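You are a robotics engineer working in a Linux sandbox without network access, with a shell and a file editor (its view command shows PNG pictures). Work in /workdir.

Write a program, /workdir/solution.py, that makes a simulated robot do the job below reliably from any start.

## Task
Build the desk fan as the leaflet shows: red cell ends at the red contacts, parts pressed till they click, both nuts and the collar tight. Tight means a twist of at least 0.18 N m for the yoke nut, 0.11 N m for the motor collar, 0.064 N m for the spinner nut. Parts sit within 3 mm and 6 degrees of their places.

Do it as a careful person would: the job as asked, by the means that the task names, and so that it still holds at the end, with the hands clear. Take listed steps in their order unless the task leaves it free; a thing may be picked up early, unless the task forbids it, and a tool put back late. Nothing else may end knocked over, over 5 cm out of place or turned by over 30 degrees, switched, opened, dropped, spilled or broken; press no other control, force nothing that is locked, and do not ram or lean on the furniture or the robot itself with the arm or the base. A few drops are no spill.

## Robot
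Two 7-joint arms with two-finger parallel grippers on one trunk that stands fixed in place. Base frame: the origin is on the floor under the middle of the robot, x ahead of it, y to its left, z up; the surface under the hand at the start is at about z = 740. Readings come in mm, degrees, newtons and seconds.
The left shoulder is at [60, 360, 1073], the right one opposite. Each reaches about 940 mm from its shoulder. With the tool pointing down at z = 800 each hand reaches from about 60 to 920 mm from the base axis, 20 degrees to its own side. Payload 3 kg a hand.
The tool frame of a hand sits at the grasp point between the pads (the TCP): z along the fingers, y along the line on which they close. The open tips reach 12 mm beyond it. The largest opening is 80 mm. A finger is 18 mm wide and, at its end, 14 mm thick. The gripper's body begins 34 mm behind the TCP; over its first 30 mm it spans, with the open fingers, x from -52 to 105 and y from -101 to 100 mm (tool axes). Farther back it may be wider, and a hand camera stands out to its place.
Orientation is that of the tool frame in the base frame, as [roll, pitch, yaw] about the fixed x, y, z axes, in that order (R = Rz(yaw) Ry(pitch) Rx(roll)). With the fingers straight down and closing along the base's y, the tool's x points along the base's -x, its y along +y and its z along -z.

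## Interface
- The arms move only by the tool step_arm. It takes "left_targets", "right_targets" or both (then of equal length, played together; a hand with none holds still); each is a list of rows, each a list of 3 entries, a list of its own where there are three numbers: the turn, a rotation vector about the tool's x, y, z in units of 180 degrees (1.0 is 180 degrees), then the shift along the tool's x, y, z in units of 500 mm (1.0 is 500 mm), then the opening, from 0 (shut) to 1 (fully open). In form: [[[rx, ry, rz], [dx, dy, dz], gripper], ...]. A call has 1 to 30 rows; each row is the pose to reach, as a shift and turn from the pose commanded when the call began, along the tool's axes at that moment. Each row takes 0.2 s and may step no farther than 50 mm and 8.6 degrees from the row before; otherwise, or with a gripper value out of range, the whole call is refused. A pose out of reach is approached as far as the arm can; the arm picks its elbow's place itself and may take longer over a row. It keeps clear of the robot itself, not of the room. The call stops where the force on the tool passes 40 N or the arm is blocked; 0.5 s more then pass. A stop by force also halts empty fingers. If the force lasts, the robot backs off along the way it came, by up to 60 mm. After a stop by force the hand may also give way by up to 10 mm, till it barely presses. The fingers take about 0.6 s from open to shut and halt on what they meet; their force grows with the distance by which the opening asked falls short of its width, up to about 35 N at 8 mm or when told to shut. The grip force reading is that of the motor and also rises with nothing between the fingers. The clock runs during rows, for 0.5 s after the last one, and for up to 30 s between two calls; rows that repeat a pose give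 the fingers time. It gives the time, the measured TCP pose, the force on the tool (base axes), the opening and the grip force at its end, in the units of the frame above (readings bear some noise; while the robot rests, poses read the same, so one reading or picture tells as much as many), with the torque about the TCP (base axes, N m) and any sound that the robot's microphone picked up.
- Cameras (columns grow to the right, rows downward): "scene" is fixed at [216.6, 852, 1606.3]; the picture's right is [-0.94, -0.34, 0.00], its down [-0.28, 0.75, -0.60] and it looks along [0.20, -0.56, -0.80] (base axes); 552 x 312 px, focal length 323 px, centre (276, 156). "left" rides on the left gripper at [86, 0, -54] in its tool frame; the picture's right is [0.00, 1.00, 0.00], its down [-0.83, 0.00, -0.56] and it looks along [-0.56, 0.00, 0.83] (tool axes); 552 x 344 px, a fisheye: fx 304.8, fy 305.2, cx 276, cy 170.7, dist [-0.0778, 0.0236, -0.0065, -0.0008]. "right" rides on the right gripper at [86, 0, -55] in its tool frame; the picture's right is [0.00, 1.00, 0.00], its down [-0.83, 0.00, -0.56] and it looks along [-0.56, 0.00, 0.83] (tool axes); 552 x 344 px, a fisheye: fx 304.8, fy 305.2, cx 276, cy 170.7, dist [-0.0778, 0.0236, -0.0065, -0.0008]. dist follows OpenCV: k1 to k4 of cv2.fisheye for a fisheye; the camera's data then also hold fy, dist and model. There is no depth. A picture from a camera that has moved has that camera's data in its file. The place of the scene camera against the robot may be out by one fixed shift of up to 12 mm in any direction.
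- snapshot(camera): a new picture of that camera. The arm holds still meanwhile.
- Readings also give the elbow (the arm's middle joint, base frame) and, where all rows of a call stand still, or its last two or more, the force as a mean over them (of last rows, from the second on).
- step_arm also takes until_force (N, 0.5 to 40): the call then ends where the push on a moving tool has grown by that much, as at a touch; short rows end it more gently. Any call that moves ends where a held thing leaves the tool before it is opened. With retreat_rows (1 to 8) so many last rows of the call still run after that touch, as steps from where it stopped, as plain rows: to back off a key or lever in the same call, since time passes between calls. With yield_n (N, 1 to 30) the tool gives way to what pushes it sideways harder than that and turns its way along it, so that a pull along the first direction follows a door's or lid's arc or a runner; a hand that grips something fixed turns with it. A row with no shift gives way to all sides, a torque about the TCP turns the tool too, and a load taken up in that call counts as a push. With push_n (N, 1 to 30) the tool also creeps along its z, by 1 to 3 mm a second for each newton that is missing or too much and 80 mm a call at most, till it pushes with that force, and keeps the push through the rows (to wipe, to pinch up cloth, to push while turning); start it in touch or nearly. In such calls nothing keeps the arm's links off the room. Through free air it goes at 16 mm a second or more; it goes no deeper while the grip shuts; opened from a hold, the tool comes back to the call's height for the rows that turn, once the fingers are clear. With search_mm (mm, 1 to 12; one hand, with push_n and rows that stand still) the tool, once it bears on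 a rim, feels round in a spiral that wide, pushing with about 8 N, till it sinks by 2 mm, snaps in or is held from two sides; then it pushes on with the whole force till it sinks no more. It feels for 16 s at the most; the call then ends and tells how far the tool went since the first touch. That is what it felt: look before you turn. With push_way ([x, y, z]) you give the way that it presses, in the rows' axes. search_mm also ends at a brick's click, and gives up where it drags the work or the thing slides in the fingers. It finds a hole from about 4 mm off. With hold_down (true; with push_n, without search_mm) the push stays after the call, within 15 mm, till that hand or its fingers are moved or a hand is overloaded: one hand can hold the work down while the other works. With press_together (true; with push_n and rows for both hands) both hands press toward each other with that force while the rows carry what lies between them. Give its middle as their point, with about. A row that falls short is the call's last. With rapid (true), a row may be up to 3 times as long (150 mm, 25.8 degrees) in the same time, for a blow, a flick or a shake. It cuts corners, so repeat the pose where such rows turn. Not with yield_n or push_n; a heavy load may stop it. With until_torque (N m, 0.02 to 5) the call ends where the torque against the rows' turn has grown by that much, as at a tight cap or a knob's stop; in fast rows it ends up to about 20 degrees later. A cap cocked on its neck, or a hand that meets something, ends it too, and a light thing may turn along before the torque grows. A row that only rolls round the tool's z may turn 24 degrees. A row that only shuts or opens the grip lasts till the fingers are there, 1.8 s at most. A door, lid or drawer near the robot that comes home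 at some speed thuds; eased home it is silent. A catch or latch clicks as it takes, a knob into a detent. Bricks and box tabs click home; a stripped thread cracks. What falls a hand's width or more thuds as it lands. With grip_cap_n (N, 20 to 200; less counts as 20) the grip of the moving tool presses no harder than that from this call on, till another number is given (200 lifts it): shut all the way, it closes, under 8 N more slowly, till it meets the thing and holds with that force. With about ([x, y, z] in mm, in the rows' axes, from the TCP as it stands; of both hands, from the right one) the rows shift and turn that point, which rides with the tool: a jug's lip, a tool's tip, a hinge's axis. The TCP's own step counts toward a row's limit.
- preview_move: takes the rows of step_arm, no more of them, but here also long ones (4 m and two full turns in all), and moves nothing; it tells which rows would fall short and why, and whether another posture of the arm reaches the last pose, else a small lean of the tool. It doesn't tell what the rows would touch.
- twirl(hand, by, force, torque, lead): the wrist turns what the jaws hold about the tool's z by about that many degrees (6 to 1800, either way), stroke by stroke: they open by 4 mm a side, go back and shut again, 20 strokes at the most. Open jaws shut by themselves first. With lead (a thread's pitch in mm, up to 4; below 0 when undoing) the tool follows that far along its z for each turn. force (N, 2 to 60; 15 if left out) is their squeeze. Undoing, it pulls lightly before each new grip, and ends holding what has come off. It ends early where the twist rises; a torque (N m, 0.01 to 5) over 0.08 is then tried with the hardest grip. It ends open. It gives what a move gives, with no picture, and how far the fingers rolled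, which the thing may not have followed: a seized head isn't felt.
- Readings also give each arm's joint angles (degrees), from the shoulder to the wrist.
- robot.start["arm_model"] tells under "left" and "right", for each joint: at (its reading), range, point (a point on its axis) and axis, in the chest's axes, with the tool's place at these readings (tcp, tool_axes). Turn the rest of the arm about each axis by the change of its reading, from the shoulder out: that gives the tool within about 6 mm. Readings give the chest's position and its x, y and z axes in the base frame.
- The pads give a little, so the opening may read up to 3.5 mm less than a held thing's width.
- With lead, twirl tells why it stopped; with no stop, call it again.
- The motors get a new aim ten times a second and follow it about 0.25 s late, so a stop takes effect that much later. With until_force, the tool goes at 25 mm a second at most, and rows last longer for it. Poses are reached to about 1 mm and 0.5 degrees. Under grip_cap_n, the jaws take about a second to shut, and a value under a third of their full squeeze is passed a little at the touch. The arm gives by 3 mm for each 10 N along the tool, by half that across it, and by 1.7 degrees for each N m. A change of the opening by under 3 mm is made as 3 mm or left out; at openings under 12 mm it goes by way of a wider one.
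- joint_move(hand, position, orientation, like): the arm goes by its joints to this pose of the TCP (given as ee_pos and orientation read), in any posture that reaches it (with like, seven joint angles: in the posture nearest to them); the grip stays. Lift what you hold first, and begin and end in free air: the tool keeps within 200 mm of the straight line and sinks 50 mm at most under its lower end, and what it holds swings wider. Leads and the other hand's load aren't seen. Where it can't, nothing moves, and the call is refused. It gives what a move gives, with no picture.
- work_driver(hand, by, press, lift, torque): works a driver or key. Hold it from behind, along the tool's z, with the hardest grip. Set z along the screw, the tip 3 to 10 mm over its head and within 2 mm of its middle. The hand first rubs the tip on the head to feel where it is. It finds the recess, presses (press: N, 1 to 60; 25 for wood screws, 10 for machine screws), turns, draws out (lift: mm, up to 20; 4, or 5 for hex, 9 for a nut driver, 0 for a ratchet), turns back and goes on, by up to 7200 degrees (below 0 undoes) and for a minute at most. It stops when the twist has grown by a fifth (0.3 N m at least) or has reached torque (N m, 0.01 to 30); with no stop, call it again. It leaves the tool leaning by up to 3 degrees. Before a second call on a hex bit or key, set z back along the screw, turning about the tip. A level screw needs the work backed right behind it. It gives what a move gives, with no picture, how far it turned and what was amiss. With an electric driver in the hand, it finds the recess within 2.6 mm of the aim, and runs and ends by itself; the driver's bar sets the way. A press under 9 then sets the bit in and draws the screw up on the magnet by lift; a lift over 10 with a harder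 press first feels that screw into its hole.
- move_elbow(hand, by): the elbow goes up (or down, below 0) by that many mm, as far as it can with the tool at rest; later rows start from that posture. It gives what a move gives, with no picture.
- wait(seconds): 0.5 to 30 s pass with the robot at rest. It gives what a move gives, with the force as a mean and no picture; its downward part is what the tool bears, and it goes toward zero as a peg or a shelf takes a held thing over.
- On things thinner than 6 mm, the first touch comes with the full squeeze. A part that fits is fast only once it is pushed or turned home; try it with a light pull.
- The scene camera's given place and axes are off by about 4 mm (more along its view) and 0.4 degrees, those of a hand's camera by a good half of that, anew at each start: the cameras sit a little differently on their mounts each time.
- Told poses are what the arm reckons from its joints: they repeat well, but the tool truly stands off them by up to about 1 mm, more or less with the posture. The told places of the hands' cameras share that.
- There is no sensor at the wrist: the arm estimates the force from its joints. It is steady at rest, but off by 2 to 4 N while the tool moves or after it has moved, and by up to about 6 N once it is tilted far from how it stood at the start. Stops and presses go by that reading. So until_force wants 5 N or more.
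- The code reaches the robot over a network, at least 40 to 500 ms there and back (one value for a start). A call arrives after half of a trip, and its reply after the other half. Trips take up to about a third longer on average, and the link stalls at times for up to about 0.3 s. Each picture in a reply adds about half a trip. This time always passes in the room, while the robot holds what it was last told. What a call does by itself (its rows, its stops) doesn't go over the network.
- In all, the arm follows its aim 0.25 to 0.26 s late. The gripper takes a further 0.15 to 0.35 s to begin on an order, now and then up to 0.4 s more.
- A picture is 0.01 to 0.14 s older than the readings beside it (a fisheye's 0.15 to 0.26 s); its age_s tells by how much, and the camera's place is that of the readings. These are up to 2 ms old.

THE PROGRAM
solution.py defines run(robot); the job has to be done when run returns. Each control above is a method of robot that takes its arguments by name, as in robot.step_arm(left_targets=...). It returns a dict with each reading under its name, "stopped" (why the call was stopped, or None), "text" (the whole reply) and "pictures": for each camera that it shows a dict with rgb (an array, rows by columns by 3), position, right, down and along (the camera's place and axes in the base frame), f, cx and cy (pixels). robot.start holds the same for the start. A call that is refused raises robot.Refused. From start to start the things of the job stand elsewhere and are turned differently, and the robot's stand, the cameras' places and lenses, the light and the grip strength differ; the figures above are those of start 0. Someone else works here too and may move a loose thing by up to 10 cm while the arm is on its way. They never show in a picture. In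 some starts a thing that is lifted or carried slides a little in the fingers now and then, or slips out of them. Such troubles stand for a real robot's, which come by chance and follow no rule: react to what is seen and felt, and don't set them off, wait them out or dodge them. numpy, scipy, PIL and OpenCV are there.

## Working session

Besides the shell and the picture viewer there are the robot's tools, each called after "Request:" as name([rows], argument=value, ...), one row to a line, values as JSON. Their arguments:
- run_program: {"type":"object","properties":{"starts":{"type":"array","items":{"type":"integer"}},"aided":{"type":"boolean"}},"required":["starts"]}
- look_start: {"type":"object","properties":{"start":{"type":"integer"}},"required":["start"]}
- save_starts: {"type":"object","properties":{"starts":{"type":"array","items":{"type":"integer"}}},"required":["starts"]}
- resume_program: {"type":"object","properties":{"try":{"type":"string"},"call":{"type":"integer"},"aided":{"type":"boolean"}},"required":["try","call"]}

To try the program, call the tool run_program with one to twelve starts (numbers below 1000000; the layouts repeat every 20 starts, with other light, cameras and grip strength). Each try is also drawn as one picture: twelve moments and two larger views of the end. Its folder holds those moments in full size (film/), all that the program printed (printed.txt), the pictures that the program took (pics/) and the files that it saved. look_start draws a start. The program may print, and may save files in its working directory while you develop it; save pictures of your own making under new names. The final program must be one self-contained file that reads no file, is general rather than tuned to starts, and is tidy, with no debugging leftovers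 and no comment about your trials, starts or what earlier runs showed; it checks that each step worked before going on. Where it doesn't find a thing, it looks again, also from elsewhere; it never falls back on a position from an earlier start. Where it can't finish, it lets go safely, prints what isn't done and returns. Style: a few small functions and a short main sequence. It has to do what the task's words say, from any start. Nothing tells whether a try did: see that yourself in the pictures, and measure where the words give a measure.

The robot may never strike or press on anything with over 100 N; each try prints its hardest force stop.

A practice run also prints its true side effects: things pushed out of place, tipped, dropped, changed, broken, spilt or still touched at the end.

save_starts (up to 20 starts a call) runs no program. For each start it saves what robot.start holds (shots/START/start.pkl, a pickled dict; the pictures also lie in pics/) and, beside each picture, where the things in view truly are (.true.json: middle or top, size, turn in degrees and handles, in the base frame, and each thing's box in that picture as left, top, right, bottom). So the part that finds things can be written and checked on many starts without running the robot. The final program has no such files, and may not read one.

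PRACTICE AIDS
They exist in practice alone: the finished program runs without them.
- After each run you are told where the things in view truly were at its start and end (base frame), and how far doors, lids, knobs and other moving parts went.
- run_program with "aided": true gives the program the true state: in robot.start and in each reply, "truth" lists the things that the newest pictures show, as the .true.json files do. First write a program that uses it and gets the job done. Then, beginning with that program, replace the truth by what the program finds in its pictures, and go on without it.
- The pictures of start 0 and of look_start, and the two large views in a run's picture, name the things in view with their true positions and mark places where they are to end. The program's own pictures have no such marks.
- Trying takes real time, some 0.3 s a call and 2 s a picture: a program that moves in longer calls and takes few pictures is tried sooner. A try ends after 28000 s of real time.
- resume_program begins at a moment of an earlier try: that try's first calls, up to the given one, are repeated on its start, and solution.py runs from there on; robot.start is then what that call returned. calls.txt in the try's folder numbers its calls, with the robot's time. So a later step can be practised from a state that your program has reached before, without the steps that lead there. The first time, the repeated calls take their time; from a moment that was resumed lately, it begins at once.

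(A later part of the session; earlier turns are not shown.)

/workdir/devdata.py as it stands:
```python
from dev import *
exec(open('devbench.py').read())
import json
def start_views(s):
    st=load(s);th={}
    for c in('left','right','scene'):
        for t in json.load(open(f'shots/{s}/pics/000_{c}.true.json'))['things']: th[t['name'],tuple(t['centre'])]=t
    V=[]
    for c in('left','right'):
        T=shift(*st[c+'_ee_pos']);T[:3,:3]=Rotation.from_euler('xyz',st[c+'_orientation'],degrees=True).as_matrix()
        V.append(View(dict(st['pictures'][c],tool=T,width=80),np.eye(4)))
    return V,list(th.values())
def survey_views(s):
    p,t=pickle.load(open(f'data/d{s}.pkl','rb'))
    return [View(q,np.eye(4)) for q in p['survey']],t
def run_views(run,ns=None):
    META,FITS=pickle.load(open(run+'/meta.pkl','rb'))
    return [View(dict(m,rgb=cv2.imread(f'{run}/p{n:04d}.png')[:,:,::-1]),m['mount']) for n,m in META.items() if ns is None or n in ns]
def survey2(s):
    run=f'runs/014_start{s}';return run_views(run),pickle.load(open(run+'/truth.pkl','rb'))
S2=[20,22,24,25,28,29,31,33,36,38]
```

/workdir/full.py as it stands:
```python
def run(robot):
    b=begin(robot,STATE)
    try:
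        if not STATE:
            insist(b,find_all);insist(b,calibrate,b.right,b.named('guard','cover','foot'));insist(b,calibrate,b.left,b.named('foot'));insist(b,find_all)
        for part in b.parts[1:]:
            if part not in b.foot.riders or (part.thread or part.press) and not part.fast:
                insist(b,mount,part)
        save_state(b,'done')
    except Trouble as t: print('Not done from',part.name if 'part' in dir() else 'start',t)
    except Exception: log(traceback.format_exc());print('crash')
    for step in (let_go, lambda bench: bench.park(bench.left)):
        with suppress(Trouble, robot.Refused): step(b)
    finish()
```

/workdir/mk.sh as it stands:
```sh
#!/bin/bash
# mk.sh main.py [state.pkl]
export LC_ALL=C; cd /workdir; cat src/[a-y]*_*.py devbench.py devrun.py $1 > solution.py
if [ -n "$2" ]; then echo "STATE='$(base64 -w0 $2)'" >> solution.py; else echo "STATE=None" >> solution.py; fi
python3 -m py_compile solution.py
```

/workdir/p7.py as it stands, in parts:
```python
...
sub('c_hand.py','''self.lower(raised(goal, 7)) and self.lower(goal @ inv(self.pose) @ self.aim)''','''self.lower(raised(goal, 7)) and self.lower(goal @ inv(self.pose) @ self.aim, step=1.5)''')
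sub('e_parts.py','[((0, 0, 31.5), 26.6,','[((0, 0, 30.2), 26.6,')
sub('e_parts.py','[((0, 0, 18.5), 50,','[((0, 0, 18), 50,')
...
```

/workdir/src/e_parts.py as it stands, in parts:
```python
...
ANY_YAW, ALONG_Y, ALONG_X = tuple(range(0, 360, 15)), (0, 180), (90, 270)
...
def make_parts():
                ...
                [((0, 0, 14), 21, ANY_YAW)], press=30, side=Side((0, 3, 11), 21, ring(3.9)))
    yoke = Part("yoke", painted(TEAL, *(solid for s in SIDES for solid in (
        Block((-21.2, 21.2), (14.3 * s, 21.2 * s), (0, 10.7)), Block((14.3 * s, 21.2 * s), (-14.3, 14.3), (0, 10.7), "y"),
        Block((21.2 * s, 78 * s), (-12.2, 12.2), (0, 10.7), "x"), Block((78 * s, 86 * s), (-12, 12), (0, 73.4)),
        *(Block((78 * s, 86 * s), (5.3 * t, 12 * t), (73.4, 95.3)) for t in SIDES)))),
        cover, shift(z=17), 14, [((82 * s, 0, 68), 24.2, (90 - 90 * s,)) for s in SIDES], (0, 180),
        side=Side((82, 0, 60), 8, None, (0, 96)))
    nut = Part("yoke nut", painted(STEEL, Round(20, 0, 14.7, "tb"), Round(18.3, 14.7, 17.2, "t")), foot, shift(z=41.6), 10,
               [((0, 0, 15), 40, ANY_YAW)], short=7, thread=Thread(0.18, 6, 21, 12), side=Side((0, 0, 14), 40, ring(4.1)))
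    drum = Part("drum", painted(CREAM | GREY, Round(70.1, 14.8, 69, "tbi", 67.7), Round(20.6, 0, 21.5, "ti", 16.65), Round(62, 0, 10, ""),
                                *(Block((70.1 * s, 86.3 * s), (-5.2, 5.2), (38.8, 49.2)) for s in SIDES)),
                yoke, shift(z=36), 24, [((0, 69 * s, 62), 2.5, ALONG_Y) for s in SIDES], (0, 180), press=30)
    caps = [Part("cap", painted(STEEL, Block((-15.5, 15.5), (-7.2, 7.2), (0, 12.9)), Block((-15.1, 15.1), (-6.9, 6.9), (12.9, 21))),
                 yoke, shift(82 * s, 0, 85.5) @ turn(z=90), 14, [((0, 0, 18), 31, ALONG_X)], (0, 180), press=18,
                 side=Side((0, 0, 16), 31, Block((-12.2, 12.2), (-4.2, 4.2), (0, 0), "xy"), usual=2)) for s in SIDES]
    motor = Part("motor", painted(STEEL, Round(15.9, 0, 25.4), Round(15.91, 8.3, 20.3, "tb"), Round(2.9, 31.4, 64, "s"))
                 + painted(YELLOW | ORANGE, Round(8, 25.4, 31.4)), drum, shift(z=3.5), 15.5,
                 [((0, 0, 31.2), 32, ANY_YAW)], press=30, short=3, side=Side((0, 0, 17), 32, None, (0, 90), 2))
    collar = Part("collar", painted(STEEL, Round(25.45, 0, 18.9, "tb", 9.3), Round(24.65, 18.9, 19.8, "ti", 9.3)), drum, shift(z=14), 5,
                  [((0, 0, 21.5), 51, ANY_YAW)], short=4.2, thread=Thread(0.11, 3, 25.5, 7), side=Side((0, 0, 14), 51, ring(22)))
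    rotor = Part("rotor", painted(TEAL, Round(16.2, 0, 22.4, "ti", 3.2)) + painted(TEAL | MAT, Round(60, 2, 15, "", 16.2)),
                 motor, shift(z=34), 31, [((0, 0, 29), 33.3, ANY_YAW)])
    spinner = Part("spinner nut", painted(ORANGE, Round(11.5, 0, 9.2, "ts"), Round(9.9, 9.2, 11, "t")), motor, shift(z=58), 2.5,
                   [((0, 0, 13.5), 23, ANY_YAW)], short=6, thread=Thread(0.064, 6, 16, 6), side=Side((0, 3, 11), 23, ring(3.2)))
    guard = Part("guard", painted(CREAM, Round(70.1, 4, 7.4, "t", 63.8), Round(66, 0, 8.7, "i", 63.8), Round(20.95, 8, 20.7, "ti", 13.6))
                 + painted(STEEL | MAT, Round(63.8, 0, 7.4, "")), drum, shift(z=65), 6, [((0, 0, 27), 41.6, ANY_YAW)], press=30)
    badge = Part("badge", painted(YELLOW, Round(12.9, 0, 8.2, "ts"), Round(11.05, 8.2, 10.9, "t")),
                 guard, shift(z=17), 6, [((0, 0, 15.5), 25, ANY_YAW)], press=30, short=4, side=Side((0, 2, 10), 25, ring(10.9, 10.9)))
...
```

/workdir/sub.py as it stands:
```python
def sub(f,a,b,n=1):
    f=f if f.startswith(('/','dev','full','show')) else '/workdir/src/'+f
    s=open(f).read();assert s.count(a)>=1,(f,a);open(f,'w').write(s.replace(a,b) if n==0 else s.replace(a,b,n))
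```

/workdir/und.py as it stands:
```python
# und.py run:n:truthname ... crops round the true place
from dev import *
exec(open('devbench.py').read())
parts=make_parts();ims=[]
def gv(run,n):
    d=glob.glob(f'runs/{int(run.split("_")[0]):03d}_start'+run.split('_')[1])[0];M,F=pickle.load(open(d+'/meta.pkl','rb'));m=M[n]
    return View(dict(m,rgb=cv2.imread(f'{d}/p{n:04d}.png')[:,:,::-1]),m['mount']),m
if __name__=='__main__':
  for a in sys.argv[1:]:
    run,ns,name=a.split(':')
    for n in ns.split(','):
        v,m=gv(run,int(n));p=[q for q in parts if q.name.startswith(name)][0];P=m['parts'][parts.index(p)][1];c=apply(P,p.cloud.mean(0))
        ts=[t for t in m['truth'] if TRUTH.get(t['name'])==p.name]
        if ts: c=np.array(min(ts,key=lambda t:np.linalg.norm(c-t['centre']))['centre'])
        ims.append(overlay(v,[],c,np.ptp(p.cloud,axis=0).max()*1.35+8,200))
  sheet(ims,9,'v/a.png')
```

```bash
cd /workdir && export OMP_NUM_THREADS=1 && python3 - <<'EOF'
from sub import sub
sub('e_parts.py','[((0, 0, 31.2), 32, ANY_YAW)]','[((0, 0, 31.7), 32, ANY_YAW)]')
EOF
(timeout 500 python3 mock.py 0 1 2 3 4 > /tmp/m1.txt 2>&1 &  timeout 500 python3 mock.py 5 6 7 8 9 > /tmp/m2.txt 2>&1; wait); cat /tmp/m1.txt /tmp/m2.txt
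```

```text
0 r619 t1745 sw6 cpu66 board:l0>l-30/47>l15 yoke nut:l0>w26(19s) cap:l-30/48>l0 cap:r30>l0 motor:l-30/48>l0 collar:l-30>l0>w70(14s) spinner nut:l0>w70(10s)
1 r536 t1837 sw9 cpu69 board:l15>l-30/47>l0 weight:l15 cover:l15 yoke nut:l0>w26(18s) cap:r0>l0 cap:r30>l-30/48>l0>short[ 328. -217.  881.] motor:l45/-33>l0 collar:l-30>l0>w70(13s) spinner nut:l0>w70(10s) badge:l-15
2 r630 t1725 sw4 cpu64 board:l0>l-30/47>l0 yoke nut:l0>w26(18s) cap:r-15/51>l0 cap:r0>l0 motor:l-15/51>l0 collar:l-15>l0>w70(11s) spinner nut:l0>w70(10s)
3 r485 t1706 sw8 cpu64 board:l0>l-30/47>l0(9s) cell:l15 cell:l15 weight:l15 cover:l30 yoke nut:l0>w26(17s) cap:l-30/48>l0 motor:r-30/48>l0 collar:l0>w70(11s) spinner nut:l0>w70(10s)
4 r451 t1781 sw11 cpu65 board:l-30/47>l0 cell:l30>l15 cell:l30>l0 cover:l15 yoke nut:l0>w26(18s) cap:l15>l-30/48>l0 motor:r-30/48>l0 collar:l0>w70(11s) spinner nut:l0>w70(10s) badge:l30
5 r614 t1772 sw10 cpu68 board:l45/-32>l0 yoke nut:l0>w26(18s) cap:r0>l0>short[468.  84. 970.] cap:l45/-33>l0 motor:r-30/48>l0 collar:l0>w70(12s) spinner nut:l0>w70(10s) badge:r0>l0
6 r481 t1647 sw7 cpu59 board:l45/-32>l0 cell:l15 cover:l30 knob:l15 yoke nut:l0>w26(18s) cap:l-15/51>l0 motor:l45/-33>l0 collar:l0>w70(11s) spinner nut:l0>w70(10s) guard:l-15
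7 r610 t1751 sw8 cpu65 board:l-30/47>l0 yoke nut:l0>w26(18s) cap:r-30/48>l0 cap:r-30/48>l0 motor:r-30/48>l0 collar:l-15>l0>w70(13s) spinner nut:l0>w70(10s)
8 r648 t1738 sw6 cpu65 board:l45/-32>l0 yoke nut:l0>w26(18s) cap:l-30/48>l0 cap:r30/-36>l0 motor:r-30/48>l0 collar:l-30>l0>w70(14s) spinner nut:l0>w70(10s)
9 r471 t1735 sw12 cpu63 board:l45/-32>l0 cell:l30>short[345. 329. 935.] cell:l15>short[344. 284. 837.] yoke nut:l0>w26(18s) cap:l-15/51>l0 cap:l0>l30/-36>l0 motor:l45/-33>l0 collar:l0>w70(11s) spinner nut:l0>w70(10s)
```

```bash
cd /workdir && export OMP_NUM_THREADS=1 && cat det1.py | head -40; cat tu.py | head -50
```

```text
from devdata import *
import time
ims=[]
for s in map(int,sys.argv[2:]):
    V,T=survey2(s) if s>=20 else survey_views(s);t=time.time();plan=Plan(V);parts=make_parts();L=find_leaflet(plan);plan.area=plan.bound(L);F=identify(parts,plan);out=[]
    for p in parts:
        if p not in F: out.append('NO '+p.name);continue
        P=F[p];has=[t_ for t_ in T if TRUTH.get(t_['name'],'badge')==p.name]
        if not has: continue
        c=apply(P,(p.cloud.max(0)+p.cloud.min(0))/2);t_=min(has,key=lambda t:np.hypot(*(c[:2]-t['centre'][:2])));d=np.hypot(*(c[:2]-t_['centre'][:2]))
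        e=wrap(heading(P)-t_['yaw']-90*(p.name in('cap','motor')),360/len(p.spins) if p.name!='motor' else 180) if p.spins!=ANY_YAW or p.name=='motor' else 0
        m=(f' d{d:.0f}' if d>7 else '')+(f' a{e:.0f}' if abs(e)>5 else '')+(' L' if p.lying and abs(lean(P)-t_['tilt'])>20 else '')
        if m: out.append(p.name+m)
    print(s,round(time.time()-t),out,L[:2,3],round(heading(L)))
    lf=make_fixtures()[0]
    for v in (V[3],V[8]):
        im=v.rgb.astype(np.uint8).copy()
        for sh,P in [(p.shape,F[p]) for p in F]+[(lf.shape,L)]:
            for u in v.project(apply(P,visible_edges(sh,P,v)[0])): cv2.circle(im,(int(u[0]+.5),int(u[1]+.5)),0 if sh is not lf.shape else 2,(255,0,255),-1)
        ims.append(im)
sheet(ims[:6],3,sys.argv[1])
from und import *
CASES='37_60:73,75,77:button:90 37_60:111,113,115:weight:90 37_61:103,105,107:knob:90 37_61:135,137,139:knob:90 37_61:155,157,159:knob:180 37_61:161,163,165:yoke_nut:0 37_61:183,185,187:yoke_nut:90 37_61:209,211,213:yoke_nut:180 37_62:75,77,79:collar:180 37_63:76,78,80:spinner:90 37_64:106,108,110:badge:90 37_64:132,134,136:badge:180 37_64:219,221,223:badge:0 37_65:82,84,86:cap:180'.split()
class B:
    def things(s,but=()): return []
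def case(a):
    run,ns,name,t=a.split(':');name=name.replace('_',' ')
    vs,ms=zip(*[gv(run,int(n)) for n in ns.split(',')]);p=[q for q in parts if q.name.startswith(name)][0];P=ms[0]['parts'][parts.index(p)][1];c=apply(P,p.cloud.mean(0))
    ts=[t for m in ms for t in m['truth'] if TRUTH.get(t['name'])==p.name]
    ts=ts or [dict(centre=c,tilt=-1,yaw=0)];tr=min(ts,key=lambda t:np.linalg.norm(c-t['centre']));p.tumbled=True;p.pose=shift(tr['centre'][0]+2,tr['centre'][1]-2,TABLE)
    return p,list(vs),tr
if __name__=='__main__':
  for a in CASES:
    if sys.argv[1:] and not any(k in a for k in sys.argv[1:]): continue
    p,views,tr=case(a);b=B()
    starts = likeliest(p, all_rests(p), views, 9, 16)
    s1=measure(b, p, views, leeway(p, 5), 0, starts, reaches=(14, 9, 5, 3, 2))
    l1=lean(p.pose)
    ends=[p.pose,p.pose@shift(z=p.cloud[:,2].max())@turn(y=180)]
    ev=[rim_clarity(p,q,views) for q in ends] if p.side.rim else [0]
    p.pose=ends[np.argmax(ev)]
    s2=measure(b, p, views, leeway(p, 1, 0.5), reaches=(4, 3, 2))
    c=apply(p.pose,(0,0,p.cloud[:,2].max()/2))
    print(a,f's1 {s1:.2f} lean {l1:.0f} rim',np.round(ev,2),f'lean {lean(p.pose):.0f} s2 {s2:.2f}',c-tr['centre'],tr['tilt'],tr['yaw'],round(heading(p.pose)))
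    ims+=[overlay(v,[(p.shape,p.pose)]+([([p.side.rim],p.pose)] if p.side.rim else []),c,np.ptp(p.cloud,axis=0).max()*1.35+8,200) for v in views]
  sheet(ims,9,'v/a.png')
```

```bash
cd /workdir && export OMP_NUM_THREADS=1 && sed -i "s/p.lying and abs/p.side and abs/" det1.py && (timeout 500 python3 det1.py v/b.png 20 22 24 25 28 29 31 33 36 38 > /tmp/m1.txt 2>&1 &  timeout 500 python3 tu.py > /tmp/m2.txt 2>&1; wait); cat /tmp/m1.txt /tmp/m2.txt | cut -c1-170
```

```text
20 31 ['cap d8 L'] [794. 198.] 4
22 36 [] [852. 150.] -4
24 39 ['cap L'] [646. 136.] -3
25 33 ['cap L'] [768.  84.] 6
28 34 [] [794. 142.] -9
29 37 [] [718. 184.] 3
31 34 ['cap L'] [652.  32.] 6
33 30 ['cap L'] [756. 202.] -4
36 40 [] [646. 188.] -4
38 32 [] [646. 222.] 9
Traceback (most recent call last):
  File "/workdir/tu.py", line 16, in <module>
    s1=measure(b, p, views, leeway(p, 5), 0, starts, reaches=(14, 9, 5, 3, 2))
  File "<string>", line 1129, in measure
AttributeError: 'B' object has no attribute 'setbacks'
```

```bash
cd /workdir && export OMP_NUM_THREADS=1 && sed -i "s/^class B:/class B:\n    setbacks=0/" tu.py && timeout 500 python3 tu.py 2>&1 | cut -c1-170
```

```text
37_60:73,75,77:button:90 s1 0.54 lean 90 rim [0.77 0.47] lean 90 s2 0.62 [ 0.52 -0.34  0.16] 90 30.0 30
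37_60:111,113,115:weight:90 s1 0.53 lean 90 rim [0] lean 90 s2 0.63 [-0.53  0.18 -0.85] 90 90.0 90
37_61:103,105,107:knob:90 s1 0.61 lean 90 rim [0.41 0.47] lean 90 s2 0.57 [0.38 0.56 0.7 ] 90 -149.0 -150
37_61:135,137,139:knob:90 s1 0.62 lean 90 rim [0.6  0.47] lean 90 s2 0.62 [0.2  0.33 0.47] 90 104.0 103
37_61:155,157,159:knob:180 s1 0.37 lean 0 rim [0.47 0.74] lean 180 s2 0.83 [0.79 0.35 0.01] 180 -89.0 -180
37_61:161,163,165:yoke_nut:0 s1 0.68 lean 0 rim [0.47 0.07] lean 0 s2 0.70 [0.95 0.44 0.32] 0 86.0 0
37_61:183,185,187:yoke_nut:90 s1 0.43 lean 90 rim [0.44 0.47] lean 90 s2 0.43 [0.38 0.74 0.33] 90 -90.0 -91
37_61:209,211,213:yoke_nut:180 s1 0.52 lean 180 rim [0.87 0.47] lean 180 s2 0.62 [ 1.5   0.3  -0.66] 180 -133.0 0
37_62:75,77,79:collar:180 s1 0.77 lean 180 rim [0.76 0.47] lean 180 s2 0.83 [ 0.24  0.65 -1.19] 180 -66.0 0
37_63:76,78,80:spinner:90 s1 0.60 lean 90 rim [0.61 0.25] lean 90 s2 0.72 [ 3.01  0.43 -0.54] -1 0 119
37_64:106,108,110:badge:90 s1 0.53 lean 90 rim [0.57 0.18] lean 90 s2 0.59 [-2.99 -3.04 -0.84] -1 0 -59
37_64:132,134,136:badge:180 s1 0.52 lean 0 rim [0.22 0.47] lean 180 s2 0.78 [ 0.08 -0.77 -1.87] 180 -34.0 -180
37_64:219,221,223:badge:0 s1 0.85 lean 0 rim [0.84 0.47] lean 0 s2 0.87 [-0.21 -0.82 -0.94] -1 0 0
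37_65:82,84,86:cap:180 s1 0.80 lean 180 rim [0.99 0.47] lean 180 s2 0.81 [-0.59 -0.28  0.2 ] 180 139.0 49
```

```bash
cd /workdir && diff old/src_ctx8/e_parts.py src/e_parts.py | grep -E '^<' | cut -c1-200; grep -h 'gap collar' runs/039*/log.txt | cut -c1-120; grep -h 'gap spinner' runs/039*/log.txt | cut -c1-120; grep -h 'gap yoke nut' runs/039*/log.txt | cut -c1-120
```

```text
< # The twist that is tight, the thread's length and turns, and the push that keeps the foot from turning along.
< Thread = namedtuple("Thread", "twist length turns push")
<     press: the hardest push with which it is to be clicked home. short: the fingers leave it so far above
<     its seat, and their tips press it. beds: the heights at which the axis of a rod may lie."""
<     weight = Part("weight", painted(STEEL, Round(18.4, 0, 19.8, "tbsi", 9.7)), foot, shift(z=4.6), 53,
<     cover = Part("cover", painted(CREAM, Round(68.2, 0, 15.3, "tb"), Block((-13.3, 13.3), (-13.3, 13.3), (15.3, 28.4)))
<                  + painted(STEEL | MAT, Round(9.8, 15.3, 28.41, "t"))
<                  + painted(BLACK | GREY | MAT, *(Round(4.1, 14, 15.51, "t", at=(19.1 * s, -44.3)) for s in SIDES)),
<                  foot, shift(z=11.9), 32, [((0, 0, 30.2), 26.6, ALONG_X + ALONG_Y)], (0,), press=30)
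<     button = Part("button", painted(TEAL, Round(6.5, 0, 8.2, "ts")), board, shift(-19, 0, 21.7), 8,
<                   [((0, 0, 14), 13, ANY_YAW)], press=30, side=Side((0, 5.5, 8), 13, ring(2.1)))
<     knob = Part("knob", painted(YELLOW, Round(10.4, 0, 12.5, "ts")), board, shift(19, 0, 21.3), 8,
<                 [((0, 0, 14.5), 21, ANY_YAW)], press=30, side=Side((0, 3, 11), 21, ring(3.9)))
<         Block((-21.2, 21.2), (14.2 * s, 21.2 * s), (0, 11.2)), Block((14.2 * s, 21.2 * s), (-14.2, 14.2), (0, 11.2), "y"),
<         Block((21.2 * s, 78 * s), (-12.2, 12.2), (0, 11.2), "x"), Block((78 * s, 86 * s), (-12.1, 12.1), (0, 73.5)),
<         *(Block((78 * s, 86 * s), (5.45 * t, 12.1 * t), (73.5, 96.5)) for t in SIDES)))),
<     nut = Part("yoke nut", painted(STEEL, Round(19.7, 0, 17.8, "tb")), foot, shift(z=41.6), 17,
<                [((0, 0, 21), 40, ANY_YAW)], thread=Thread(0.18, 7.0, 6.2, 14), side=Side((0, 0, 14), 40, ring(4.1)))
<     caps = [Part("cap", painted(STEEL, Block((-15.4, 15.4), (-7.2, 7.2), (0, 14)), Block((-14.9, 14.9), (-6.7, 6.7), (14, 22.3))),
<     motor = Part("motor", painted(STEEL, Round(16, 0, 28), Round(16.01, 9.3, 21.3, "tb"), Round(2.4, 34, 65, "s"))
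<                  + painted(YELLOW | ORANGE, Round(7, 28, 34, "ts")), drum, shift(z=3.5), 19,
<                  [((0, 0, 34), 32, ANY_YAW)], press=30, side=Side((0, 0, 18), 32, None, (0, 90), 2))
<     collar = Part("collar", painted(STEEL, Round(25.1, 0, 21, "tbi", 9.2)), drum, shift(z=14), 9,
<                   [((0, 0, 25.5), 51, ANY_YAW)], thread=Thread(0.11, 4.2, 3.1, 11), side=Side((0, 0, 14), 51, ring(22)))
<     rotor = Part("rotor", painted(TEAL, Round(16.65, 0, 24, "ti", 3.1)) + painted(TEAL | MAT, Round(60, 2, 15, "", 16.65)),
<     spinner = Part("spinner nut", painted(ORANGE, Round(11.3, 0, 12, "ts")), motor, shift(z=58), 8,
<                    [((0, 0, 16.5), 23, ANY_YAW)], thread=Thread(0.064, 6.5, 6.2, 8), side=Side((0, 3, 11), 23, ring(3.2)))
<     badge = Part("badge", painted(YELLOW, Round(12.7, 0, 9.5, "ts"), Round(11, 9.5, 12, "t")),
<                  guard, shift(z=17), 6, [((0, 0, 15.5), 25, ANY_YAW)], press=30, short=4, side=Side((0, 2, 10), 25, ring(10.9, 12)))
< HAND_BODY = [Block((-20, 20), (-102, 102), (-100, -34.5), ""), Block((-46, 46), (-46, 46), (-170, -100), ""),
  gap collar -0.04 [-0.2 -0. ] 0.19 [1.2 2.2 1.5] 0
  gap collar 2.24 [0.4 0.1] 0.47 [-1.  -1.7  8. ] 0
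  gap collar 1.26 [-0.3  0.2] 0.22 [2.  0.4 1.6] 0
  gap collar 0.98 [-0.4  1.5] 0.06 [-1.6  1.6  0.9] 0
  gap collar 0.78 [-0.4  0.8] 0.06 [-1.9  4.7  5.4] 0
  gap collar -0.21 [-0.5  0.1] 0.13 [ 0.1 -0.9 -0.5] 0
  gap collar 0.05 [ 0.5 -0.2] 0.14 [-0.4  1.   0.2] 0
  gap spinner nut 3.99 [0.3 0.2] 0.21 [-2.7  2.1  8.2] 0
  gap spinner nut -0.61 [0. 1.] 0.13 [-1.2  2.1  0.4] 0
  gap spinner nut 1.89 [0.  0.1] 0.20 [2.4 0.1 4.8] 0
  gap spinner nut 3.46 [-0.  0.] 0.28 [-3.7  0.3 10.7] 0
  gap spinner nut -0.20 [-0.   0.8] 0.14 [ 0.  -0.5  0.2] 0
  gap spinner nut 1.58 [ 0.  -0.1] 0.03 [0.  3.8 3.3] 0
  gap spinner nut 6.08 [ 0.7 -0.1] 0.14 [-3.3  2.6 10.9] 0
  gap spinner nut 1.86 [ 0.1 -0.1] 0.09 [-2.6  1.6  0.7] 0
  gap spinner nut -0.64 [-0.3  0.9] 0.15 [ 0.2  1.7 -1.1] 0
  gap yoke nut -0.35 [-0.3  1. ] 0.16 [-2.7  1.6  7.2] 0
  gap yoke nut 0.10 [-0.5  0. ] 0.25 [1.2 2.3 1.7] 0
  gap yoke nut -0.49 [0.2 0.3] 0.16 [0.3 0.2 0.4] 0
  gap yoke nut -0.11 [-0.3 -0.4] 0.05 [ 2.2 -1.7  0.7] 0
  gap yoke nut -0.61 [-0.3  0.2] 0.11 [-0.8 -0.9  0.1] 0
  gap yoke nut 0.97 [-0.7 -0.1] 0.21 [ 0.3 -1.4 -0.2] 0
  gap yoke nut -0.20 [0.7 0.8] 0.17 [-1.6  1.4  2.3] 0
  gap yoke nut -0.16 [ 0.7 -0.9] 0.10 [-2.6  1.8  3.7] 0
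  gap yoke nut 7.14 [0.6 0.1] 0.08 [-3.5  2.7  7.4] 0
  gap yoke nut 7.91 [0.3 0.2] 0.05 [-2.4  1.1  8.4] 0
  gap yoke nut 1.50 [-0.8  1.1] 0.10 [-0.4 -1.3 -0.8] 0
  gap yoke nut -0.81 [ 0.6 -0.1] 0.08 [-3.5  4.4  5.9] 0
  gap yoke nut 1.60 [0.1 0.8] 0.11 [0.8 1.4 0.3] 0
  gap yoke nut -0.70 [-0.  -0.4] 0.20 [1.8 0.7 2. ] 0
```

```bash
cd /workdir && python3 - <<'EOF'
from sub import sub
sub('e_parts.py','short=4.2, thread','short=5, thread')
sub('e_parts.py','short=7, thread','short=7.5, thread')
EOF
for d in runs/039*; do echo $d $(ls $d | wc -l) $(stat -c %y $d/log.txt | cut -c12-19) $(ls -tr $d/p0*.png | head -1 | xargs stat -c %y | cut -c12-19) $(tail -1 $d/log.txt); done; df -h /workdir | tail -1; ./mk.sh full.py
```

```text
runs/039_start73 280 08:51:38 07:57:12 end call 1015 t 2232.30
runs/039_start75 359 08:58:40 07:56:25 end call 1279 t 2598.00
runs/039_start76 372 08:51:02 07:56:26 end call 1445 t 2580.00
runs/039_start77 570 09:20:58 07:56:27 end call 1976 t 4563.70
runs/039_start78 583 09:15:59 07:57:07 end call 2163 t 4066.80
runs/039_start79 257 08:44:35 07:56:49 end call 879 t 2006.30
runs/039_start80 335 08:48:35 07:56:26 end call 1319 t 2853.80
runs/039_start81 279 08:51:11 07:56:46 end call 1005 t 2149.90
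runs/039_start82 319 08:54:11 07:56:49 end call 1120 t 2388.00
runs/039_start83 509 09:05:21 07:56:49 end call 1730 t 3489.30
runs/039_start86 442 09:02:44 07:57:11 end call 1477 t 2851.30
runs/039_start91 490 09:12:41 07:57:13 end call 1857 t 3746.00
/dev/vda        252G  7.3G   74G   9% /
```

Request:
run_program(starts=[92,93,94,95,97,99], aided=true)

```text
start 92: the program ran to its end; ended at 2513 s after 1282 calls; force stops 0; side effects: none; picture: runs/040_start92/film.png
truly, at the start (base frame, mm): desk fan foot middle [503.0, 230.0, 769.0], turned -86.0 degrees; steel weight middle [346.0, 638.0, 750.0], turned -43.0 degrees; teal yoke middle [596.0, 677.0, 789.0], turned -94.0 degrees; teal rotor middle [369.0, 47.0, 752.0], turned -97.0 degrees; green cell middle [319.0, 323.0, 754.0], turned -103.0 degrees; green cell middle [309.0, 281.0, 754.0], turned -103.0 degrees; control board middle [349.0, -208.0, 746.0], turned -14.0 degrees; foot cover middle [367.0, 498.0, 755.0], turned -114.0 degrees; teal button middle [441.0, 347.0, 745.0], turned -170.0 degrees; speed knob middle [364.0, 196.0, 746.0], turned -90.0 degrees; yoke nut middle [433.0, -76.0, 749.0], turned -86.0 degrees; fan drum middle [567.0, 439.0, 774.0], turned 100.0 degrees; pivot cap middle [421.0, -133.0, 747.0], turned 64.0 degrees; pivot cap middle [640.0, -127.0, 747.0], turned -178.0 degrees; fan motor middle [713.0, -126.0, 756.0], turned -25.0 degrees; motor collar middle [543.0, -58.0, 750.0], turned -108.0 degrees
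truly, at the end (base frame, mm): desk fan foot middle [511.0, 237.0, 769.0], turned -156.0 degrees; teal yoke middle [511.0, 237.0, 819.0], turned -155.0 degrees; teal rotor middle [515.0, 237.0, 855.0], turned -97.0 degrees; foot cover middle [511.0, 237.0, 767.0], turned -156.0 degrees; speed knob middle [475.0, 270.0, 777.0], turned -156.0 degrees; fan drum middle [511.0, 237.0, 840.0], turned 25.0 degrees; pivot cap middle [585.0, 272.0, 866.0], turned -154.0 degrees; pivot cap middle [437.0, 202.0, 866.0], turned -154.0 degrees; motor collar middle [511.0, 237.0, 830.0], turned -83.0 degrees; fan guard middle [511.0, 237.0, 882.0], turned -62.0 degrees; hub cap middle [511.0, 237.0, 893.0], turned 79.0 degrees; cell cradle middle [340.0, -880.0, 744.0], turned -90.0 degrees
Setback: the spinner nut is tight before it is down

start 93: the program ran to its end; ended at 2327 s after 1234 calls; force stops 0; side effects: none; picture: runs/040_start93/film.png
truly, at the start (base frame, mm): desk fan foot middle [594.0, 274.0, 769.0], turned -99.0 degrees; steel weight middle [577.0, 727.0, 750.0], turned 133.0 degrees; teal yoke middle [558.0, 639.0, 789.0], turned 9.0 degrees; teal rotor middle [428.0, 85.0, 752.0], turned -90.0 degrees; green cell middle [359.0, 294.0, 754.0], turned -95.0 degrees; green cell middle [355.0, 251.0, 754.0], turned -95.0 degrees; control board middle [335.0, 152.0, 746.0], turned -76.0 degrees; foot cover middle [390.0, 507.0, 755.0], turned -94.0 degrees; teal button middle [485.0, 244.0, 745.0], turned -95.0 degrees; speed knob middle [397.0, -95.0, 746.0], turned 14.0 degrees; yoke nut middle [478.0, -89.0, 749.0], turned -147.0 degrees; fan drum middle [590.0, 479.0, 774.0], turned -98.0 degrees; pivot cap middle [421.0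, -23.0, 747.0], turned 94.0 degrees; pivot cap middle [406.0, -188.0, 747.0], turned 86.0 degrees; fan motor middle [675.0, -86.0, 756.0], turned 21.0 degrees; motor collar middle [562.0, -109.0, 750.0], turned 87.0 degrees
truly, at the end (base frame, mm): desk fan foot middle [606.0, 280.0, 769.0], turned 172.0 degrees; teal yoke middle [606.0, 280.0, 819.0], turned 172.0 degrees; teal rotor middle [610.0, 282.0, 855.0], turned -68.0 degrees; foot cover middle [606.0, 280.0, 767.0], turned 171.0 degrees; fan drum middle [606.0, 280.0, 840.0], turned 172.0 degrees; pivot cap middle [688.0, 268.0, 866.0], turned -8.0 degrees; pivot cap middle [525.0, 292.0, 866.0], turned 172.0 degrees; motor collar middle [606.0, 280.0, 830.0], turned 79.0 degrees; fan guard middle [606.0, 280.0, 882.0], turned -98.0 degrees; hub cap middle [606.0, 280.0, 894.0], turned 165.0 degrees; cell cradle middle [390.0, -830.0, 744.0], turned -90.0 degrees
Setback: the button is not where it should be
Setback: the foot is not where it should be
Setback: the guard slipped out of the fingers

start 94: the program ran to its end; ended at 2686 s after 1224 calls; force stops 0; side effects: none; picture: runs/040_start94/film.png
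truly, at the start (base frame, mm): desk fan foot middle [609.0, 132.0, 769.0], turned -92.0 degrees; steel weight middle [487.0, 511.0, 750.0], turned 30.0 degrees; teal yoke middle [605.0, 576.0, 789.0], turned -100.0 degrees; teal rotor middle [490.0, -52.0, 752.0], turned -89.0 degrees; green cell middle [449.0, 186.0, 754.0], turned -86.0 degrees; green cell middle [453.0, 143.0, 754.0], turned -86.0 degrees; control board middle [437.0, 60.0, 746.0], turned -50.0 degrees; foot cover middle [466.0, 377.0, 755.0], turned 167.0 degrees; teal button middle [518.0, 241.0, 745.0], turned -152.0 degrees; speed knob middle [394.0, 229.0, 746.0], turned -87.0 degrees; yoke nut middle [515.0, -199.0, 749.0], turned -92.0 degrees; fan drum middle [667.0, 335.0, 774.0], turned -3.0 degrees; pivot cap middle [707.0, -276.0, 747.0], turned 178.0 degrees; pivot cap middle [772.0, -223.0, 747.0], turned -136.0 degrees; fan motor middle [448.0, -208.0, 756.0], turned -72.0 degrees; motor collar middle [597.0, -204.0, 750.0], turned -93.0 degrees
truly, at the end (base frame, mm): desk fan foot middle [608.0, 126.0, 769.0], turned 178.0 degrees; teal yoke middle [608.0, 126.0, 819.0], turned 178.0 degrees; teal rotor middle [612.0, 126.0, 855.0], turned -91.0 degrees; foot cover middle [608.0, 126.0, 767.0], turned 177.0 degrees; fan drum middle [608.0, 126.0, 840.0], turned 178.0 degrees; pivot cap middle [526.0, 129.0, 866.0], turned -3.0 degrees; pivot cap middle [690.0, 122.0, 866.0], turned -3.0 degrees; motor collar middle [608.0, 126.0, 830.0], turned -96.0 degrees; fan guard middle [608.0, 126.0, 882.0], turned -76.0 degrees; hub cap middle [608.0, 125.0, 894.0], turned -127.0 degrees
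Setback: the knob is not where it should be

start 95: the program ran to its end; ended at 2902 s after 1406 calls; force stops 1, the hardest at 40 N; side effects: none; picture: runs/040_start95/film.png
truly, at the start (base frame, mm): desk fan foot middle [458.0, 132.0, 769.0], turned 133.0 degrees; steel weight middle [279.0, 443.0, 750.0], turned -61.0 degrees; teal yoke middle [334.0, 576.0, 789.0], turned 105.0 degrees; teal rotor middle [314.0, -73.0, 752.0], turned -107.0 degrees; green cell middle [306.0, 225.0, 754.0], turned -85.0 degrees; green cell middle [309.0, 181.0, 754.0], turned -85.0 degrees; control board middle [239.0, 49.0, 746.0], turned 78.0 degrees; foot cover middle [320.0, 335.0, 755.0], turned -90.0 degrees; teal button middle [244.0, 124.0, 745.0], turned -139.0 degrees; speed knob middle [289.0, 66.0, 746.0], turned 105.0 degrees; yoke nut middle [368.0, -200.0, 749.0], turned -96.0 degrees; fan drum middle [542.0, 561.0, 774.0], turned -123.0 degrees; pivot cap middle [719.0, -67.0, 747.0], turned 143.0 degrees; pivot cap middle [602.0, -118.0, 747.0], turned 94.0 degrees; fan motor middle [599.0, -262.0, 756.0], turned 114.0 degrees; motor collar middle [469.0, -187.0, 750.0], turned -76.0 degrees
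truly, at the end (base frame, mm): desk fan foot middle [460.0, 133.0, 769.0], turned 49.0 degrees; teal yoke middle [460.0, 133.0, 819.0], turned -132.0 degrees; teal rotor middle [464.0, 134.0, 855.0], turned -74.0 degrees; foot cover middle [460.0, 133.0, 767.0], turned 49.0 degrees; speed knob middle [506.0, 119.0, 777.0], turned 35.0 degrees; yoke nut middle [460.0, 133.0, 791.0], turned 175.0 degrees; fan drum middle [460.0, 133.0, 840.0], turned 48.0 degrees; pivot cap middle [405.0, 72.0, 866.0], turned -132.0 degrees; pivot cap middle [516.0, 194.0, 866.0], turned -133.0 degrees; motor collar middle [460.0, 133.0, 830.0], turned -104.0 degrees; fan guard middle [460.0, 133.0, 882.0], turned -76.0 degrees; hub cap middle [460.0, 133.0, 893.0], turned 159.0 degrees
Setback: there is no way to grip the cap

start 97: the program ran to its end; ended at 2615 s after 1327 calls; force stops 0; side effects: none; picture: runs/040_start97/film.png
truly, at the start (base frame, mm): desk fan foot middle [548.0, 63.0, 769.0], turned 144.0 degrees; steel weight middle [322.0, 467.0, 750.0], turned 8.0 degrees; teal yoke middle [550.0, 497.0, 789.0], turned 42.0 degrees; teal rotor middle [340.0, -118.0, 752.0], turned -163.0 degrees; green cell middle [300.0, 163.0, 754.0], turned -86.0 degrees; green cell middle [303.0, 119.0, 754.0], turned -86.0 degrees; control board middle [390.0, 134.0, 746.0], turned -120.0 degrees; foot cover middle [356.0, 311.0, 755.0], turned -98.0 degrees; teal button middle [422.0, 56.0, 745.0], turned 144.0 degrees; speed knob middle [657.0, -84.0, 746.0], turned -127.0 degrees; yoke nut middle [572.0, -271.0, 749.0], turned 58.0 degrees; fan drum middle [567.0, 284.0, 774.0], turned -95.0 degrees; pivot cap middle [517.0, -390.0, 747.0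], turned 79.0 degrees; pivot cap middle [708.0, -191.0, 747.0], turned -143.0 degrees; fan motor middle [393.0, -248.0, 756.0], turned 165.0 degrees; motor collar middle [481.0, -282.0, 750.0], turned -74.0 degrees
truly, at the end (base frame, mm): desk fan foot middle [544.0, 58.0, 769.0], turned 48.0 degrees; teal yoke middle [544.0, 58.0, 819.0], turned -133.0 degrees; teal rotor middle [545.0, 55.0, 855.0], turned -147.0 degrees; foot cover middle [544.0, 58.0, 767.0], turned 48.0 degrees; fan drum middle [544.0, 58.0, 840.0], turned -133.0 degrees; pivot cap middle [488.0, -2.0, 866.0], turned -134.0 degrees; pivot cap middle [600.0, 118.0, 866.0], turned -134.0 degrees; motor collar middle [544.0, 58.0, 830.0], turned -147.0 degrees; fan guard middle [544.0, 58.0, 882.0], turned -43.0 degrees; hub cap middle [544.0, 58.0, 893.0], turned 124.0 degrees
Setback: the cap does not go in

start 99: the program ran to its end; ended at 2644 s after 1279 calls; force stops 0; side effects: none; picture: runs/040_start99/film.png
truly, at the start (base frame, mm): desk fan foot middle [579.0, 133.0, 769.0], turned -154.0 degrees; steel weight middle [392.0, 563.0, 750.0], turned -131.0 degrees; teal yoke middle [567.0, 530.0, 789.0], turned 127.0 degrees; teal rotor middle [412.0, -74.0, 752.0], turned -85.0 degrees; green cell middle [380.0, 146.0, 754.0], turned -88.0 degrees; green cell middle [382.0, 102.0, 754.0], turned -88.0 degrees; control board middle [457.0, 192.0, 746.0], turned 84.0 degrees; foot cover middle [393.0, 333.0, 755.0], turned -85.0 degrees; teal button middle [329.0, -169.0, 745.0], turned 62.0 degrees; speed knob middle [448.0, 117.0, 746.0], turned -162.0 degrees; yoke nut middle [478.0, -214.0, 749.0], turned -84.0 degrees; fan drum middle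 [595.0, 335.0, 774.0], turned -90.0 degrees; pivot cap middle [763.0, -303.0, 747.0], turned 50.0 degrees; pivot cap middle [779.0, -92.0, 747.0], turned 171.0 degrees; fan motor middle [568.0, -307.0, 756.0], turned -58.0 degrees; motor collar middle [546.0, -181.0, 750.0], turned -92.0 degrees
truly, at the end (base frame, mm): desk fan foot middle [592.0, 131.0, 769.0], turned 150.0 degrees; teal yoke middle [593.0, 131.0, 819.0], turned -31.0 degrees; teal rotor middle [597.0, 132.0, 855.0], turned -74.0 degrees; foot cover middle [592.0, 131.0, 767.0], turned 149.0 degrees; yoke nut middle [592.0, 131.0, 791.0], turned -159.0 degrees; fan drum middle [593.0, 131.0, 840.0], turned 149.0 degrees; pivot cap middle [663.0, 90.0, 866.0], turned -30.0 degrees; pivot cap middle [522.0, 173.0, 866.0], turned -30.0 degrees; motor collar middle [593.0, 131.0, 831.0], turned -39.0 degrees; fan guard middle [593.0, 131.0, 882.0], turned -66.0 degrees; hub cap middle [593.0, 131.0, 894.0], turned -45.0 degrees
Setback: the spinner nut is tight before it is down
```

```bash
cd /workdir && cp -r src old/src_run40 && cat lg.sh dt.sh tt.py bias.py | head -60; python3 tt.py 040; python3 bias.py 040
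```

```text
#!/bin/bash
# lg.sh run_start [grep pattern]
sed 's/ moved / /; s/share //; s/\[ */[/g; s/  */ /g; s/np.float64//g; s/-0\. /0 /g; s/-0\.\]/0]/g; s/ T \[[^]]*\]//; s/step_arm //; s/(left hand)//' runs/$(printf %03d $((10#${1%_*})))_start${1#*_}/log.txt | cut -c1-${W:-220} | grep -E "${2:-.}"
#!/bin/bash
# dt.sh RUN_START from to
awk -v a=$2 -v b=$3 '$1>=a && $1<=b' runs/$(printf %03d $((10#${1%_*})))_start${1#*_}/detail.txt | sed "s/step_arm //; s/ (left hand)//; s/, / /g; s/'until_force': /u/; s/'push_n': /p/; s/'stopped': //; s/'//g" | cut -c1-${W:-170}
import sys,glob,re
for f in sorted(glob.glob(f'runs/{int(sys.argv[1]):03d}_*/log.txt')):
    cur=None;rows={};
    for l in open(f):
        m=re.match(r'== state before (.*) call',l)
        if m: cur=m[1]
        m=re.match(r'\s+height (\S+) (\S+)',l)
        if m: h,t=float(m[1]),float(m[2])
        m=re.search(r"truth \[\('foot', \[.*?\], (\S+), \d+\)(?:, \('[a-z ]+', \[(.*?)\], (\S+),)?",l)
        if m and cur in('yoke nut','collar','spinner nut') and 'h' in dir(): rows.setdefault(cur,[]).append((t,h,float(m[1])))
    for k,R in rows.items():
        j=next((i for i in range(1,len(R)) if abs((R[i][2]-R[i-1][2]+180)%360-180)>3.5),len(R)-1)
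        print(f.split('start')[1][:3].strip('/'),k,'n',len(R),'|',' '.join(f'{t:.2f}:{h:.1f}:{(y-R[i-1+max(j-2,0)][2]+180)%360-180:.0f}' for i,(t,h,y) in enumerate(R[max(j-2,0):j+4])),'| end',R[-1][:2])
# attempts per part, and the error of the held part's estimate against the foot's, in the tool frame
import sys,re,glob,pickle,collections
from dev import *
A=collections.defaultdict(list);B=collections.defaultdict(list)
for run in sorted(glob.glob(f'runs/{int(sys.argv[1]):03d}_*')):
    META,FITS=pickle.load(open(run+'/meta.pkl','rb'));c=0;last=None
    for l in list(open(run+'/log.txt'))+[' pick']:
        e=re.search(r'err \[(.*?)\]',l)
        m=re.match(r'\s+fit regard (\d+)',l)
        if m and e: n=int(m[1]);er=np.array(e[1].split(),float)
        if 'fit line_up' in l and e: d=(er,np.array(e[1].split(),float),n)
        if l.startswith(' pick') and c: A[last].append(c);c=0
        m=re.match(r'\s+gap (.*?) -?\d',l)
        if m:
            c+=1;last=m[1]
            if c==1 and d[2] in META: R=upright(META[d[2]]['tool'])[:3,:3];B[last].append(np.r_[R.T@(d[0]-d[1]*[1,1,0]),R.T@d[1]])
for k in A: print(f'{k:12s}',''.join('%x'%a for a in A[k]).ljust(26),'part-foot',np.median(B[k],0)[:3].round(1),'sd',np.std(B[k],0)[:2].round(1),'foot',np.median(B[k],0)[3:5].round(1))
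92 yoke nut n 19 | 5.99:1.2:0 6.07:1.2:-1 6.14:0.9:-10 6.21:0.6:-14 | end (6.21, 0.6)
92 collar n 5 | 1.17:6.0:5 2.33:4.1:19 2.92:3.0:0 3.00:0.8:0 3.07:0.7:-24 | end (3.07, 0.66)
92 spinner nut n 8 | 5.83:0.5:0 6.00:0.2:0 6.07:0.5:-12 6.14:0.6:-26 | end (6.14, 0.64)
93 yoke nut n 19 | 5.99:0.9:0 6.07:0.9:0 6.14:0.8:-18 6.21:0.8:-22 | end (6.21, 0.75)
93 collar n 6 | 2.92:1.0:0 3.00:1.1:0 3.07:1.1:-25 3.14:1.2:-26 | end (3.14, 1.19)
93 spinner nut n 4 | 2.33:4.2:0 3.50:2.8:0 4.67:2.0:0 | end (4.67, 1.99)
94 spinner nut n 8 | 5.83:0.2:-1 6.00:0.0:0 6.07:0.5:-6 6.14:0.8:-25 | end (6.14, 0.79)
95 yoke nut n 19 | 5.99:0.4:0 6.07:0.4:0 6.14:0.3:-15 6.21:0.2:-17 | end (6.21, 0.19)
95 spinner nut n 8 | 6.00:-0.1:0 6.07:0.1:-3 6.14:-0.2:-1 | end (6.14, -0.22)
97 spinner nut n 8 | 5.83:0.3:0 6.00:0.0:0 6.07:0.0:-8 6.14:-0.1:0 | end (6.14, -0.12)
99 yoke nut n 18 | 5.99:0.8:0 6.07:0.5:0 6.14:0.6:-2 | end (6.14, 0.6)
99 collar n 3 | 1.17:3.1:47 2.33:2.4:0 2.92:1.2:-47 | end (2.92, 1.23)
99 spinner nut n 7 | 5.83:-0.1:0 6.00:-0.0:0 6.07:-0.3:-6 | end (6.07, -0.31)
board        111111                     part-foot [-0.2 -0.   0.2] sd [0.5 0.2] foot [-0.  -0.1]
cell         111111111111               part-foot [-0.1 -0.1  0.6] sd [0.7 0.4] foot [-0.   0.3]
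weight       111111                     part-foot [-0.2 -0.3  0.6] sd [0.8 0.4] foot [0.1 0.3]
cover        111111                     part-foot [-0.2 -0.2  0.2] sd [0.3 0.6] foot [-0.1 -0.2]
button       111111                     part-foot [-0.6 -0.   0.3] sd [0.5 0.5] foot [-0.1  0.1]
knob         111111                     part-foot [-0.4  0.2  0.8] sd [0.5 0.4] foot [-0.2 -0. ]
yoke         211612                     part-foot [0.  0.2 1.5] sd [0.3 0.4] foot [-0.3  0.3]
yoke nut     111111                     part-foot [ 0.3 -0.1  0.2] sd [0.3 0.3] foot [-0.4  0. ]
drum         111111                     part-foot [-0.4 -0.2  1.3] sd [0.3 0.2] foot [0.2 0.1]
cap          1111111141111              part-foot [-0.   0.2  0.8] sd [97.7 25.3] foot [0.3 0. ]
motor        111312                     part-foot [ 0.5 -0.1 -0.7] sd [0.5 0.6] foot [-0.4  0. ]
collar       111111                     part-foot [ 0.5 -0.  -0.2] sd [0.6 0.4] foot [-0.6  0.1]
rotor        111111                     part-foot [ 0.6 -3.8  0.6] sd [1. 1.] foot [-0.1  0.5]
spinner nut  111111                     part-foot [ 0.4 -2.2  0.6] sd [0.5 1.8] foot [-0.1  0.6]
guard        111111                     part-foot [ 0.1 -2.4  0.6] sd [0.6 1.9] foot [0.1 0.6]
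badge        111111                     part-foot [ 0.6 -2.4  0.6] sd [0.5 1.8] foot [-0.4  0.7]
```

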